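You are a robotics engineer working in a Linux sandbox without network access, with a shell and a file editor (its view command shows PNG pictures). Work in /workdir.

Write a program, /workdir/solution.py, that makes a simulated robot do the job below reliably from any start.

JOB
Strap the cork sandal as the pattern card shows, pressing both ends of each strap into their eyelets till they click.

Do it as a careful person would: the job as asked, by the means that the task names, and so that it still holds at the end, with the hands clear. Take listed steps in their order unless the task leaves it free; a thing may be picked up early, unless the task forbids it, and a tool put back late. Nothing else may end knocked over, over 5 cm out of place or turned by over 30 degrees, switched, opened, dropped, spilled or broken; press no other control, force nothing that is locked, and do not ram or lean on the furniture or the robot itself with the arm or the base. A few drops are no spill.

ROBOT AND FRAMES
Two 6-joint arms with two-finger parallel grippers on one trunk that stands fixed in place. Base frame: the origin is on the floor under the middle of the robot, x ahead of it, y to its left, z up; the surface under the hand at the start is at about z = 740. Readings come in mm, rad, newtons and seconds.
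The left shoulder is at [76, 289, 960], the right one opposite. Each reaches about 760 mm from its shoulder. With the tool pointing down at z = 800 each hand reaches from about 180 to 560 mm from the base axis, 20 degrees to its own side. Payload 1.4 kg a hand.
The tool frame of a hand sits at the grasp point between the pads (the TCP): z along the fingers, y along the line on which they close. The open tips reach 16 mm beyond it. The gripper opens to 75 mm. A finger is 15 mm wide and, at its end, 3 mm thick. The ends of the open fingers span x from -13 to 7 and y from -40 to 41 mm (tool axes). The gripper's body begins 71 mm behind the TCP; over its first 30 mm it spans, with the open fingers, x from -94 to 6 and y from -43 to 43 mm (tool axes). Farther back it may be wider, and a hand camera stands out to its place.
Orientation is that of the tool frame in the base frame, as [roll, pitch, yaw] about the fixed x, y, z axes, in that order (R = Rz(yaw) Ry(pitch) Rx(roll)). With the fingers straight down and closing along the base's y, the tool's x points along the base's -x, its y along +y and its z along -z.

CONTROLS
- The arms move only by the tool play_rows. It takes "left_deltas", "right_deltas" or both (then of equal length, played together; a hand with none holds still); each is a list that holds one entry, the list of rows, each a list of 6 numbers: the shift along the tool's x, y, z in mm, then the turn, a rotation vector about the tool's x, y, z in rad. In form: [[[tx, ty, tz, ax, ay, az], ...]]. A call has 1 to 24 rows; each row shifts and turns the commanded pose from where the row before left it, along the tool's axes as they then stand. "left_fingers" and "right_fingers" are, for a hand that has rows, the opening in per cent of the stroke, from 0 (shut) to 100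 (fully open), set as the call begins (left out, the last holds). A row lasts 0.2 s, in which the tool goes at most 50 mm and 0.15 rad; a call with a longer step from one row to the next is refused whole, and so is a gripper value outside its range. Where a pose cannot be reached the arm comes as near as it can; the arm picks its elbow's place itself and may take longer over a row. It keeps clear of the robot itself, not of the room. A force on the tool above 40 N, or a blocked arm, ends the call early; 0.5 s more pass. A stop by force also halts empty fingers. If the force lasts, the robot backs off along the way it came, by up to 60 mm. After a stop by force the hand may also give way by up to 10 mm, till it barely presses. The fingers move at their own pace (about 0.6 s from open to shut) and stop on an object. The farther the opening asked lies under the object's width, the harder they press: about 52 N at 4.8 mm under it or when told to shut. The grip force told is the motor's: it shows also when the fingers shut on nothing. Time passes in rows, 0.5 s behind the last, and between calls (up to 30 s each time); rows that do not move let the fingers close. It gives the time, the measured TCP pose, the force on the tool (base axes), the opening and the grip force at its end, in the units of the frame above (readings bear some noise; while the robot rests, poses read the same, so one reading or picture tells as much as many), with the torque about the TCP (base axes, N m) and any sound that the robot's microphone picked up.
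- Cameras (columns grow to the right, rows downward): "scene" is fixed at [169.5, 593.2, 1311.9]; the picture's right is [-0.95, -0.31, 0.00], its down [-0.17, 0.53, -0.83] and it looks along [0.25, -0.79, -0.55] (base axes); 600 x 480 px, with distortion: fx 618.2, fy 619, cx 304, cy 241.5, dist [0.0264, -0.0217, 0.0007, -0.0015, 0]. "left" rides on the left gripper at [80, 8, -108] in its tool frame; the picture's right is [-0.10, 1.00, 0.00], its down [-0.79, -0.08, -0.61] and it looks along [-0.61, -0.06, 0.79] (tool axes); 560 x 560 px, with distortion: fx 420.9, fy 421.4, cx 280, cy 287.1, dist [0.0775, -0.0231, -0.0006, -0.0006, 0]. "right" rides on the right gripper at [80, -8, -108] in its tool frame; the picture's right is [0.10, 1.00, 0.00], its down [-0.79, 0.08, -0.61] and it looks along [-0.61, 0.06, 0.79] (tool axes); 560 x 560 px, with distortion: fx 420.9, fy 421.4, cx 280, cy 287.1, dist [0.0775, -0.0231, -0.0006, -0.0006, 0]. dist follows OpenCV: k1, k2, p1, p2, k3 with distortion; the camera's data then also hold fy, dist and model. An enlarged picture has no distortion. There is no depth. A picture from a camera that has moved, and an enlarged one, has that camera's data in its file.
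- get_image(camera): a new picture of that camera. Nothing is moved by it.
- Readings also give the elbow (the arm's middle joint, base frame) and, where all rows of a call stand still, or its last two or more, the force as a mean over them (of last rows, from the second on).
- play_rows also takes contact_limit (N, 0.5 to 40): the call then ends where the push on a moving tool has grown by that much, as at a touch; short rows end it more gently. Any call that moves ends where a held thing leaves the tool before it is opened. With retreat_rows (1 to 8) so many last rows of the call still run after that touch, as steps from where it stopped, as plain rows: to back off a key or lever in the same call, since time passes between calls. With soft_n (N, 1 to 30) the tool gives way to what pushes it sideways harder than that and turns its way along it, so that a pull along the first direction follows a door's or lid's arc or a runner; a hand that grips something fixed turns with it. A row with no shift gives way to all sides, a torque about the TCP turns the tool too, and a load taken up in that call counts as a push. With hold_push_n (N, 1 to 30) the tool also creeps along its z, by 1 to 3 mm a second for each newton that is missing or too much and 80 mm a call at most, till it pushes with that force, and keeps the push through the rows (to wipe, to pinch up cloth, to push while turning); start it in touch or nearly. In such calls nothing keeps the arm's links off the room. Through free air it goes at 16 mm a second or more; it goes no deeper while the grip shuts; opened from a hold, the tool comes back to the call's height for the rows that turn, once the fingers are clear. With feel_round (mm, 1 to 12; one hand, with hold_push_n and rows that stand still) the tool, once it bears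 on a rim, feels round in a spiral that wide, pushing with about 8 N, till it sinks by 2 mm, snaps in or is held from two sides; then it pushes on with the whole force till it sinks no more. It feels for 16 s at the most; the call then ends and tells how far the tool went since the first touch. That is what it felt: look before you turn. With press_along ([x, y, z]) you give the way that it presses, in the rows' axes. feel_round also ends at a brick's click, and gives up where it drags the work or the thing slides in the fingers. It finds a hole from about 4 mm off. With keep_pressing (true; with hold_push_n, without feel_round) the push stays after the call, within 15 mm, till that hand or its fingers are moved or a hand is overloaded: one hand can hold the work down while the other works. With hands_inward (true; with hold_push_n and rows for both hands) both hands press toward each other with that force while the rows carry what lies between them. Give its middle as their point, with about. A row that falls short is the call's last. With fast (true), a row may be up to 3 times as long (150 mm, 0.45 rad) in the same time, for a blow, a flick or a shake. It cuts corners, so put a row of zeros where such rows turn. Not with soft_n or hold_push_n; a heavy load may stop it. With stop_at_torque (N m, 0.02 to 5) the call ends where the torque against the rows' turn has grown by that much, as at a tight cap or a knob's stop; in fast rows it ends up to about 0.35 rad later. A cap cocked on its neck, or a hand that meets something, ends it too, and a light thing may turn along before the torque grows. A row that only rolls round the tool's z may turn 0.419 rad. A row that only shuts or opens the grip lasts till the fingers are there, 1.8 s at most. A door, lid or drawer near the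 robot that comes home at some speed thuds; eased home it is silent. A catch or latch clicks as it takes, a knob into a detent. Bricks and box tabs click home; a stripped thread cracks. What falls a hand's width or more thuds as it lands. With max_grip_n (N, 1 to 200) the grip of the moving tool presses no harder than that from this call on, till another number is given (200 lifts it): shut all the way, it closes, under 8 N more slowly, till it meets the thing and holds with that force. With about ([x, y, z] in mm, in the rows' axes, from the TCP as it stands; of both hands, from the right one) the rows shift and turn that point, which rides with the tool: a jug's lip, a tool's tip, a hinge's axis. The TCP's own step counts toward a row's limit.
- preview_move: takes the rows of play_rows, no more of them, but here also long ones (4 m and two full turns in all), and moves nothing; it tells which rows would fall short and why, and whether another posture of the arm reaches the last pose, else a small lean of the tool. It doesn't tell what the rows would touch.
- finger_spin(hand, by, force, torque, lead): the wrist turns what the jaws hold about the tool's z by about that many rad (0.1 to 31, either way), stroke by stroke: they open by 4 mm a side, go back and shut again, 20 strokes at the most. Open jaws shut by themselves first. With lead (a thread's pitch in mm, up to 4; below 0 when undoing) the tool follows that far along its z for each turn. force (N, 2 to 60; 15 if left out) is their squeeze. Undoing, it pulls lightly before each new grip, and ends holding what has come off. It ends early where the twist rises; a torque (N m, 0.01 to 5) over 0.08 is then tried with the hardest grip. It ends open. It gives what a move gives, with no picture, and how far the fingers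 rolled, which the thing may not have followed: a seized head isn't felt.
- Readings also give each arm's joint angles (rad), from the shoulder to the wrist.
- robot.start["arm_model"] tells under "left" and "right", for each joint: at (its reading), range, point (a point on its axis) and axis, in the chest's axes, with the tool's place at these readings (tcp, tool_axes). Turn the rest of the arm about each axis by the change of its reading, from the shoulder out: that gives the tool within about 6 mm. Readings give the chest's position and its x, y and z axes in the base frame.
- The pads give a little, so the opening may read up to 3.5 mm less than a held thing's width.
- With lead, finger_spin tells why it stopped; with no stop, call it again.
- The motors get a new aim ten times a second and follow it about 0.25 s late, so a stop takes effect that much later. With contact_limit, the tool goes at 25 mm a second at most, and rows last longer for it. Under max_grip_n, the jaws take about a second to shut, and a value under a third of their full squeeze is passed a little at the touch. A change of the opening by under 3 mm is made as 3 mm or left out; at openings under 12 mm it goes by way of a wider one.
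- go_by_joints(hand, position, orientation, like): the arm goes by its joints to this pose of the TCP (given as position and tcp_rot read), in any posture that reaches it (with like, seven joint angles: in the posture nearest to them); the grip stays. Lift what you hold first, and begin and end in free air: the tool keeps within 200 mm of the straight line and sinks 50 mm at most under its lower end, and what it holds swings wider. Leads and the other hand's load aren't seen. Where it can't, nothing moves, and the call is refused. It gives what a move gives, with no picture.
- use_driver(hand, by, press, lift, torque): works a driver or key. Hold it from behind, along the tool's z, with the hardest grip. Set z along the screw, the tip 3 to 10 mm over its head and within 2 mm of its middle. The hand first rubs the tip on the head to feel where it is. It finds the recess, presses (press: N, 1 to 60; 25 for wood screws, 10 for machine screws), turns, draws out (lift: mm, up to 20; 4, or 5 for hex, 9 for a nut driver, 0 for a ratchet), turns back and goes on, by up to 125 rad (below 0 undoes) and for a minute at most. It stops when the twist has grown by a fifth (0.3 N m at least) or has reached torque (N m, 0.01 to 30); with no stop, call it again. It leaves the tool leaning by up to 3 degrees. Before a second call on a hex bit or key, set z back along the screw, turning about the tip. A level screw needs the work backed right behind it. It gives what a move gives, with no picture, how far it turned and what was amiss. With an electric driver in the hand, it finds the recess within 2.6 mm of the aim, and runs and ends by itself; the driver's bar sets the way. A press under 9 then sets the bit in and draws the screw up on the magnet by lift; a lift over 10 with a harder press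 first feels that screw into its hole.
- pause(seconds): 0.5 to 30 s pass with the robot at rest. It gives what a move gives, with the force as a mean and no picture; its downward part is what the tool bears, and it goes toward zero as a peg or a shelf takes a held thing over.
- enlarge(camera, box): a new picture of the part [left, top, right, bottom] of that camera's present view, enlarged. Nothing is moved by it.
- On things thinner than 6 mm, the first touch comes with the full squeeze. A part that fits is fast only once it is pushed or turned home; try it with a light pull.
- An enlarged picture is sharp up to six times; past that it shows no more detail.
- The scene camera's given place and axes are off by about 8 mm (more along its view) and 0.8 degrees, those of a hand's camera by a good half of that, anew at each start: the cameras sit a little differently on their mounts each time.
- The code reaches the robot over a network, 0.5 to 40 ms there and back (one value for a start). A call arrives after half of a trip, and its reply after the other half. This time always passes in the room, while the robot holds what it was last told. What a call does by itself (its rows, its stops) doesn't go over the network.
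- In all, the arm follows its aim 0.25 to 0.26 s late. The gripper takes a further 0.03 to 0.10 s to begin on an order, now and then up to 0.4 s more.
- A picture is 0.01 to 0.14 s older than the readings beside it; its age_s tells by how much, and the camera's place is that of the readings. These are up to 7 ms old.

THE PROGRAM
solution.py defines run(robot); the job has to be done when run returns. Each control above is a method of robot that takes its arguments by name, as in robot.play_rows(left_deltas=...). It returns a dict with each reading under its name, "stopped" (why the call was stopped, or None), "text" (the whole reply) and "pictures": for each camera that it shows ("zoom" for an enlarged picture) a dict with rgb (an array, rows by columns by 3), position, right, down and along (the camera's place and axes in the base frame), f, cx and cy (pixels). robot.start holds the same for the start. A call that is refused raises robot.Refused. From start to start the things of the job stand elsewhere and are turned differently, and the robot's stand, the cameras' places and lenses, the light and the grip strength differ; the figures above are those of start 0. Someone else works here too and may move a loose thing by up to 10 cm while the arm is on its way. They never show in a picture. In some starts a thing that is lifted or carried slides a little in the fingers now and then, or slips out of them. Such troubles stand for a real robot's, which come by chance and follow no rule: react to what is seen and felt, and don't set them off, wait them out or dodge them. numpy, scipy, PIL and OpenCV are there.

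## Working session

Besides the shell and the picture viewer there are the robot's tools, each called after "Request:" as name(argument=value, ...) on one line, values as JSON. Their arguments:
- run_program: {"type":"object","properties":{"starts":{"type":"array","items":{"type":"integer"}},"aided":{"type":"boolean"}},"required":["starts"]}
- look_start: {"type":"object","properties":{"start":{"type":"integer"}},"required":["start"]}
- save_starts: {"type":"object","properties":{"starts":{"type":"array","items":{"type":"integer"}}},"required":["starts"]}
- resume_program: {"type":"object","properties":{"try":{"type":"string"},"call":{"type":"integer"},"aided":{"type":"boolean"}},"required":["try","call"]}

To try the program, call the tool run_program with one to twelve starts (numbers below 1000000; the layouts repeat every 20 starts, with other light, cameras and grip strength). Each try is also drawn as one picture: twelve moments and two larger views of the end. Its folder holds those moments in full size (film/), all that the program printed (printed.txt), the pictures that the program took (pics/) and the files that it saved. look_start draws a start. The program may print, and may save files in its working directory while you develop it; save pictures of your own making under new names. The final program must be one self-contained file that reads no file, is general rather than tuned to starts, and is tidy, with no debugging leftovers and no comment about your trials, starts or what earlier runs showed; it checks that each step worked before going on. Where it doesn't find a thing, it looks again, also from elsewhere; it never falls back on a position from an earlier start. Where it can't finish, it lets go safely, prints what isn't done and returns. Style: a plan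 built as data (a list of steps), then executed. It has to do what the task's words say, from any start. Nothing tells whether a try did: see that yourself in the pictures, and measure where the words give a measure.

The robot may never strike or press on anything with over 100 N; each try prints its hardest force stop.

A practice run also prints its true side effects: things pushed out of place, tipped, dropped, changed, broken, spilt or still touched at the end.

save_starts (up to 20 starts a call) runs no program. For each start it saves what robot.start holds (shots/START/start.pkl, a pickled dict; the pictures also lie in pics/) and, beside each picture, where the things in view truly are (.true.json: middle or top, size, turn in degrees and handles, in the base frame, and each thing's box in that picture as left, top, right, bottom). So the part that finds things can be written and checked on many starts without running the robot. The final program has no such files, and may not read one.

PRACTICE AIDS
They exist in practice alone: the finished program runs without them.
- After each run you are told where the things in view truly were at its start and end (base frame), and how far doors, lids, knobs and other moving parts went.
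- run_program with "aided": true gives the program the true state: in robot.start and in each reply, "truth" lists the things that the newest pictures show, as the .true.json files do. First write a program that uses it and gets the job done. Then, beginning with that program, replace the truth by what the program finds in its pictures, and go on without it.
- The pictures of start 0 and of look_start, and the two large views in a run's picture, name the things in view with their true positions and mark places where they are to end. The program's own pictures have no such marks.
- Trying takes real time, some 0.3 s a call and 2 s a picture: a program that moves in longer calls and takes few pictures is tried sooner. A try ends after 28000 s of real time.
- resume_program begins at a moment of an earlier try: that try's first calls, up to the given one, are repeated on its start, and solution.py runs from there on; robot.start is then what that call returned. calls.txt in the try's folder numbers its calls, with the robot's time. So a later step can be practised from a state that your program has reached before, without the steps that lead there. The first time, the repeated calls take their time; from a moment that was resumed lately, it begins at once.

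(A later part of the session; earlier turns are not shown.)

View /workdir/start0/pics/000_scene.png

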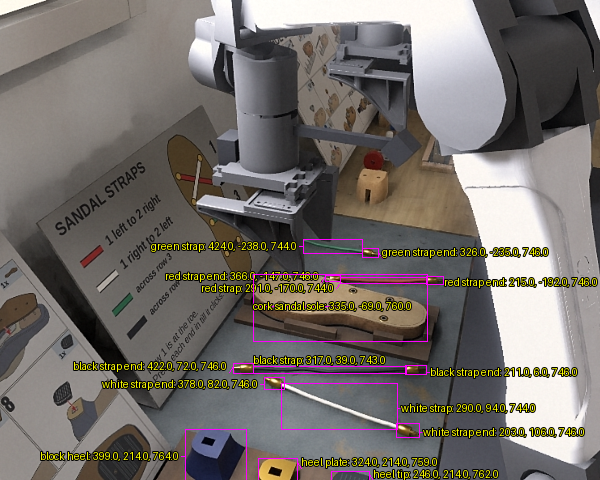

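```bash
cd /workdir && ls runs runs/028* | head -80; cat dev/off.py; cat dev/t34.py dev/t35.py dev/trk.py
```

```text
runs:
002_start0
003_start0
004_start0
005_start0
005_start5
006_start0
007_start0
008_start0
009_start0
010_start0
011_start0
012_start0
013_start0
013_start19
013_start2
013_start9
014_start0
015_start2
016_start9
017_start9
018_start0
018_start2
018_start9
019_start0
019_start2
019_start9
020_start21
020_start24
020_start30
021_start0
022_start0
022_start2
022_start9
023_start9
024_start0
024_start2
024_start9
025_start0
025_start2
025_start9
026_start0
026_start2
026_start9
027_start0
027_start2
027_start9
028_start0
028_start2
028_start9

runs/028_start0:
calls.txt
dump.pkl
film
film.png
log.pkl
pics
printed.txt
solution.py

runs/028_start2:
calls.txt
dump.pkl
film
film.png
log.pkl
pics
printed.txt
solution.py

runs/028_start9:
calls.txt
dump.pkl
film
film.png
log.pkl
pics
printed.txt
solution.py
import pickle,sys,glob,json,time
exec(open('/workdir/dev/core.py').read())
np.set_printoptions(precision=2,suppress=True,linewidth=200)
def V(d):
    v=View.__new__(View); v.rgb=d['rgb'].astype(np.float32); v.frame=d['frame'].copy(); v.focal=d['focal']; v.centre=d['centre']; v.dist=d['dist']; return v
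def load(run): return pickle.load(open(f'/workdir/runs/{run}/dump.pkl','rb'))
def log(run): return pickle.load(open(f'/workdir/runs/{run}/log.pkl','rb'))
def sheet(ims,cols=4,size=400,out='/workdir/view/m.png'):
    rows=(len(ims)+cols-1)//cols; W=np.zeros((rows*size,cols*size,3),np.uint8)
    for i,im in enumerate(ims):
        im=np.clip(im,0,255).astype(np.uint8)
        if im.ndim==2: im=np.dstack([im]*3)
        k=size/max(im.shape[:2]); im=cv2.resize(im,None,fx=k,fy=k,interpolation=cv2.INTER_AREA if k<1 else cv2.INTER_LINEAR)[:size,:size]
        W[i//cols*size:i//cols*size+im.shape[0],i%cols*size:i%cols*size+im.shape[1]]=im
    cv2.imwrite(out,W[...,::-1])
def dots(im,px,col=(0,255,255),r=1):
    for p in np.reshape(px,(-1,2)):
        if np.isfinite(p).all(): cv2.circle(im,tuple(int(x) for x in np.rint(np.clip(p,-5000,5000)*16)),int(r*16),col,-1,cv2.LINE_AA,4)
    return im
def label(im,t,col=(255,0,255)): cv2.putText(im,t,(5,22),0,0.7,col,2); return im
def crop(v,p,r,size=400,img=None):
    c=v.project(p); s=v.scale(p); k=size/(2*r*s); M=np.array([[k,0,size/2-k*c[0]],[0,k,size/2-k*c[1]]])
    im=cv2.warpAffine(v.rgb if img is None else img,M,(size,size),flags=cv2.INTER_CUBIC); im=np.clip(im,0,255).astype(np.uint8)
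    if im.ndim==2: im=np.dstack([im]*3)
    return im,(lambda px:(px-c)*k+size/2)
def overlay(v,end,r=18,img=None,gain=1):
    im,f=crop(v,end[:3,3],r,img=img); im=np.clip(im*float(gain),0,255).astype(np.uint8); return dots(im,f(v.project(apply(end,silhouette(v,end)[0]))),r=1)
def truths(d,run,colour=''):
    s=[t for _,_,o in log(run) for t in (o.get('truth') or []) if t['name']=='cork sandal sole'][0]; c=np.array(s['centre'])+[0,0,12]
    return [(t['name'][:5],np.array(t['centre'])-c,t.get('yaw'),t.get('tilt')) for t in d['truth'] if t['name'].endswith(colour+' strap end')]
def scatter(x,y,cols,title='',size=500):
    im=np.full((size,size,3),255,np.uint8); x=np.array(x,float); y=np.array(y,float); lo=np.array([x.min(),y.min()]); hi=np.array([x.max(),y.max()])
    P=lambda a,b:(int(40+(a-lo[0])/(hi[0]-lo[0]+1e-9)*(size-55)),int(size-30-(b-lo[1])/(hi[1]-lo[1]+1e-9)*(size-55)))
    for t in np.linspace(0,1,6):
        a,b=lo+t*(hi-lo); cv2.line(im,P(a,lo[1]),P(a,hi[1]),(220,220,220)); cv2.line(im,P(lo[0],b),P(hi[0],b),(220,220,220))
        cv2.putText(im,'%.3g'%a,(P(a,0)[0]-15,size-10),0,0.4,(0,0,0)); cv2.putText(im,'%.3g'%b,(0,P(0,b)[1]),0,0.4,(0,0,0))
    for a,b,c in zip(x,y,cols): cv2.circle(im,P(a,b),2,tuple(int(v) for v in c),-1)
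    cv2.putText(im,title,(50,15),0,0.5,(0,0,0)); return im
exec(open('/workdir/dev/off.py').read())
run=sys.argv[1]; lo,hi=int(sys.argv[2]),int(sys.argv[3]); h=sys.argv[4]
L=log(run); P=lambda o,h:pose(Rotation.from_euler('xyz',o[h+'_tcp_rot']).as_matrix(),o[h+'_position'])
cmd=P(L[0][2],h); ref=None
for i,(n,k,o) in enumerate(L):
    if n!='play_rows': continue
    for r in k.get(h+'_deltas',[[]])[0]: cmd=cmd@twist(np.array(r))
    if lo<=i<=hi and h+'_deltas' in k:
        T=P(o,h); ref=T if ref is None else ref
        print(i,T[:3,3]-ref[:3,3],np.degrees(rotvec(T[:3,:3]@ref[:3,:3].T)),'cmd',cmd[:3,3]-T[:3,3],np.degrees(rotvec(cmd[:3,:3]@T[:3,:3].T)),'F',np.array(o.get(h+'_mean force',o[h+'_force'])),np.array(o[h+'_torque']),o[h+'_grip_width'],'snap' if 'snap' in o['text'] else '')
exec(open('/workdir/dev/off.py').read())
ims=[]
for a in sys.argv[1:]:
    run,ns=a.split(':'); D=load(run)
    for n in ns.split(','):
        d=[d for d in D if d['name']=='measure_end' and d['n']==int(n)][0]
        for v in d['args'][0]:
            v=V(v); ims.append(label(overlay(v,d['out'][0],r=26),n))
sheet(ims,4,400)
exec(open('/workdir/dev/off.py').read())
L=log(sys.argv[1]); last=L[0][2]
P=lambda o,h:pose(Rotation.from_euler('xyz',o[h+'_tcp_rot']).as_matrix(),o[h+'_position'])
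cmd={h:P(last,h) for h in('left','right')}; C={h:Chain(last,h) for h in cmd}
short=len(sys.argv)==3
lo,hi=(int(sys.argv[2]),int(sys.argv[3])) if len(sys.argv)>3 else (0,9999)
for i,(n,k,o) in enumerate(L):
    if n!='play_rows': continue
    for h in('left','right'):
        if h+'_deltas' in k:
            for r in k[h+'_deltas'][0]: cmd[h]=cmd[h]@twist(np.array(r))
            d=difference(cmd[h],P(o,h)); big=np.linalg.norm(d[:3])>7
            if lo<=i<=hi and (big or not short): print(i,h[0],len(k[h+'_deltas'][0]),o[h+'_position'],'err',(cmd[h][:3,:3]@d[:3]).round(1),np.degrees(d[3:]).round(1),np.delete(o[h+'_joint angles'],2),*(['cmd',C[h].solve(cmd[h]),'el',o[h+'_elbow'],'wr',apply(P(o,h),[0,0,-200]).round()] if short else [o[h+'_force'],o[h+'_grip_width']]),o['stopped'] or '')
            if big and short or o['stopped']: cmd[h]=P(o,h)
```

```bash
cd /workdir && for s in 0 9 2; do echo == $s; cut -c1-200 runs/028_start$s/printed.txt | grep -v '^ *File\|^    ' | head -60; done; cat dev/t30.py; cat dev/mock.py
```

```text
== 0
red picked 10.6 [ 1.6  0.  -0.3] 88
taken 10.6 [-1.4  0.   0.2] 111
  115 2R pred [  5.  -19.1  11.2] tip [  6.1 -19.1  15.1] [-0. -0.] [18. 32.] [2 1] [([6.5, -19.9, 14.0], 1)]
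  120 2R pred [-0.3 -0.5  2.7] tip [ 0.2 -2.2  2.1] [-1.  0.] [11. 32.] [2 1] [([0.5, -2.9, 2.0], 0)]
  123 2R pred [ 0.1 -1.1  3.3] tip [ 0.2 -1.6  3.3] [ 0. -1.] [10. 34.] [2 1] [([0.5, -1.9, 3.0], 0)]
  126 2R pred [ 0.1 -0.8  2.9] tip [ 0.5 -1.   3.3] [ 0. -1.] [10. 34.] [2 1] [([0.5, -0.9, 3.0], 0)]
  147 press False 20 [ 0.5  0.1 -0.9] [ 0.1  0.4 -6.8]
  171 press False 20 [ 0.1  0.4 -6.8] [ 0.2 -0.3 -7.5]
  195 press False 20 [ 0.2 -0.3 -7.5] [ 0.7 -1.7 -7.6]
  206 press True 7 [ 0.7 -1.7 -7.6] [ 2.1 -3.3 -8.7]
  217 1L pred [ 0.9  0.3 10.6] tip [-1.8  0.2 10.3] [0. 1.] [38. 36.] [3 1] [([-0.8, -0.1, 10.0], 1)]
  223 1L pred [-0.4  0.6  2.4] tip [-0.4  1.2  2. ] [-0.  0.] [38. 29.] [3 1] [([0.2, 0.9, 2.0], 1)]
  236 press True 12 [-0.5 -0.1 -1.5] [ -1.1   2.6 -10.4]
done red 242 289.9 37
white picked 10.6 [ 1.4  0.  -0.6] 259
taken 10.4 [1. 0. 1.] 316
  320 2L pred [ 5.5 18.2 11.8] tip [ 5.9 17.1  8.8] [-0. -0.] [10. 21.] [1 0] [([6.5, 19.9, 14.0], 1)]
  325 2L pred [0.4 0.4 2.2] tip [1.4 1.5 2. ] [-0. -1.] [ 4. 10.] [1 0] [([1.5, 3.9, 6.0], 0)]
  328 2L pred [0.5 0.4 3.6] tip [0.5 0.9 3.8] [-0. -1.] [ 5. 17.] [1 0] [([0.5, 2.9, 8.0], 0)]
  349 press False 20 [ 0.9  0.1 -3.1] [-1.6  3.3 -5. ]
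  369 press False 20 [-1.6  3.3 -5. ] [-3.5  3.9 -5. ]
  389 press False 20 [-3.5  3.9 -5. ] [-4.8  4.9 -6.2]
  413 press False 20 [-4.8  4.9 -6.2] [ -3.1  12.7 -19.8]
  437 press False 20 [ -3.1  12.7 -19.8] [ -3.2  15.1 -22. ]
  461 press False 20 [ -3.2  15.1 -22. ] [ -1.3  20.7 -27.5]
  485 press False 20 [ -1.3  20.7 -27.5] [ -6.3  34.3 -41.5]
  509 press False 20 [ -6.3  34.3 -41.5] [ -3.5  36.4 -43.3]
  533 press False 20 [ -3.5  36.4 -43.3] [ -2.4  39.1 -44.8]
  557 press False 20 [ -2.4  39.1 -44.8] [ -3.7  41.3 -46.3]
  581 press False 20 [ -3.7  41.3 -46.3] [ -2.2  44.6 -47.1]
  605 press False 20 [ -2.2  44.6 -47.1] [ -3.   48.4 -48.9]
Traceback (most recent call last):
<run_path>.Trouble: the white strap did not snap into eyelet 2L
== 9
red picked 10.5 [ 0.5  0.  -0.7] 84
taken 10.5 [ 0.4  0.  -2.2] 129
  133 2R pred [  6.5 -18.4  11.1] tip [  4.9 -17.1  12.1] [-1.  1.] [10. 36.] [2 1] [([5.5, -18.9, 12.0], 1)]
  140 2R pred [-0.9 -1.2  0.9] tip [ 0.1 -2.8  0.5] [0. 0.] [ 4. 27.] [2 1] [([0.5, -2.9, 0.0], 2)]
  147 2R pred [ 0.6 -0.3  3.2] tip [ 1.4 -2.1  3. ] [ 0. -2.] [ 3. 31.] [2 1] [([1.5, -1.9, 3.0], 2)]
  154 2R pred [-0.2 -0.4  4.6] tip [-1.1  0.1  3.9] [ 0. -1.] [ 4. 31.] [2 1] [([-1.5, 0.1, 4.0], 0)]
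  165 press True 10 [ 0.4 -0.2 -1. ] [ -0.1  -0.5 -10.9]
  176 1L pred [-1.1  0.1 10.3] tip [-3.3 -3.9 10.7] [1. 1.] [30. 35.] [2 2] [([-2.8, -3.1, 11.0], 1)]
  181 1L pred [-0.3  0.9  2.6] tip [-0.2  0.7  2.7] [2. 1.] [23. 31.] [1 2] [([0.2, 1.9, 2.0], 2)]
  194 press True 12 [-0.   0.1 -1.4] [ -0.6   0.2 -10.3]
done red 200 205.2 37
Traceback (most recent call last):
<run_path>.Trouble: no end of the white strap was found within reach
== 2
red picked 10.7 [0.8 0.  0.3] 89
taken 10.3 [ 0.3  0.  -0.1] 151
  155 2R pred [  2.2 -20.   12.2] tip [  1.8 -17.5  16. ] [-0.  0.] [13. 34.] [2 1] [([2.5, -18.9, 16.0], 0)]
  162 2R pred [-0.2 -0.5  2.2] tip [ 0.3 -2.8  1.5] [-1.  1.] [ 4. 29.] [3 1] [([0.5, -3.9, 1.0], 1)]
  167 2R pred [-0.3 -0.9  4. ] tip [ 0.  -2.4  3.8] [ 0. -2.] [ 8. 34.] [4 1] [([0.5, -1.9, 4.0], 1)]
  173 2R pred [ 0.  -0.7  3. ] tip [-0.1  0.1  2.7] [ 0. -0.] [ 8. 29.] [4 1] [([-0.5, 0.1, 3.0], 1)]
  194 press False 20 [1.2 0.6 0.9] [-0.3  2.3 -8.9]
  207 press True 9 [-0.3  2.3 -8.9] [ 1.  -0.5 -9.5]
  218 1L pred [-0.1 -0.6 10.3] tip [ 1.9 -2.2  9.5] [-0.  0.] [35. 32.] [0 1] [([0.2, -4.1, 11.0], 2)]
  225 1L pred [-0.9  0.5  2.5] tip [-2.7 -0.2  3.6] [-1.  0.] [30. 24.] [1 1] [([-1.8, -0.1, 3.0], 1)]
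  230 1L pred [-0.7  0.3  4.3] tip [-0.2 -0.6  4.5] [1. 1.] [36. 27.] [2 1] [([0.2, -1.1, 5.0], 1)]
  237 1L pred [-0.2  0.7  4.6] tip [-0.2  0.6  4.6] [1. 1.] [13. 29.] [1 1] [([0.2, 0.9, 5.0], 1)]
  249 press True 11 [ 0.4 -0.2 -2.9] [ -0.    0.2 -11. ]
done red 255 242.6 35
Traceback (most recent call last):
<run_path>.Trouble: no end of the white strap was found within reach
exec(open('/workdir/dev/mock.py').read())
def info(arm,T,o=None): return 'h%4d m%.2f r%3d c%3d'%(tool_heading(T),arm.margin(T),room(arm,T,OPENING,o),clearance(T,OPENING,400))
for n in [int(a) for a in sys.argv[1:]]:
    rig,c,ends=mock(n); print('layout',n,c)
    for col,A,B in PATTERN:
        t0=time.time(); a=rig.left if A[1]=='L' else rig.right; b=rig.other(a)
        ways=[w for end in ends(col) for w in grasps(a,end,45)]
        cost,end,held=min(ways,key=lambda w:w[0]); T=end@inverse(held); s='%-5s pick %3d a%d y%4d spin%3d %s'%(col,cost,held[1,3],end[1,3],np.degrees(np.arcsin(T[2,1])),info(a,T))
        a.move(shifted(T,150*UP)); a.fingers(0); a.held=hold(45)
        free=present(a,col); cost,_,held=min(grasps(b,free,-40),key=lambda w:w[0]); T=free@inverse(held)
        s+=' | pres %s %s | take %3d spin%3d %s'%(a.tool()[:3,3].round(),info(a,a.tool()),cost,np.degrees(np.arcsin(T[2,1])),info(b,T))
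        b.move(T); b.fingers(0); b.held=hold(-40)
        h=stance(a,A); lead=over(a,h,A,0); E=escort_pose(b,col,A,B,lead); rig.move({a:lead,b:E}); eye=(E@b.eye())[:3,3]
        s+='\n        first %s | escort %s aside %d at %s'%(info(a,over(a,h,A,-10)),info(b,E),(heading_of(EYELETS[A]-eye)-h+90)%180-90,((E@b.held)[:3,3]-EYELETS[A]).round())
        rig.filled[A]=col; a.held=None; a.fingers(OPENING); a.move(backed_off(a.tool(),60)); retire(a)
        h=stance(b,B); b.move(over(b,h,B,0)); s+=' | second %s'%info(b,over(b,h,B,-10))
        d=look_from(a,EYELETS[B],slanting(h-a.sign*70,30),260); s+=' | obs aside %d dip %d dist %d sight %d'%((heading_of(d)-h+90)%180-90,90-degrees_between(d,-UP),np.linalg.norm(d),sight_room(a,EYELETS[B]-d,EYELETS[B]))
        rig.filled[B]=col; b.held=None; b.fingers(OPENING); b.move(backed_off(b.tool(),60)); retire(a); retire(b)
        print(s,'t%.0f'%(time.time()-t0))
exec(open('/workdir/dev/off.py').read())
LAY=pickle.load(open('/workdir/dev/lay.pkl','rb'))
class Mock:
    class Refused(Exception): pass
    def __init__(s,n):
        s.start=pickle.load(open(f'/workdir/shots/{n}/start.pkl','rb')); s.o=dict(s.start); s.n=0
    def preview_move(s,**k): return dict(text='every row is in reach')
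    def play_rows(s,**k):
        o=dict(s.o); s.n+=1
        for h in ('left','right'):
            T=pose(Rotation.from_euler('xyz',o[h+'_tcp_rot']).as_matrix(),o[h+'_position'])
            for r in k.get(h+'_deltas',[[]])[0]: T=T@twist(np.array(r))
            o[h+'_position']=T[:3,3]; o[h+'_tcp_rot']=Rotation.from_matrix(T[:3,:3]).as_euler('xyz')
            if h+'_fingers' in k: o[h+'_grip_width']=max(k[h+'_fingers']*.75,10.5)
        o['text']=''; o['stopped']=None; s.o=o; return o
def mock(n):
    rig=Rig(Mock(n)); c=np.array([t['centre'] for t in LAY[n] if t['name']=='cork sandal sole']+[[385 if n==16 else 485,-69 if n==16 else -119,760]])[0]+[0,0,12]
    rig.left.base=rig.right.base=pose(position=-c); rig.move({a:rest_pose(a) for a in rig.arms},tries=1)
    def ends(col):
        P=[np.array(t['centre'])-c for t in LAY[n] if t['name']==col+' strap end']
        if len(P)<2: P.append(P[0]-[196,0,0])
        return [pointing(a-b,a) for a,b in (P,P[::-1])]
    return rig,c,ends
```

```bash
cd /workdir && python3 dev/t35.py 028_start0:320,325,115,120 028_start9:140,176 && echo ok
```

```text
ok
```

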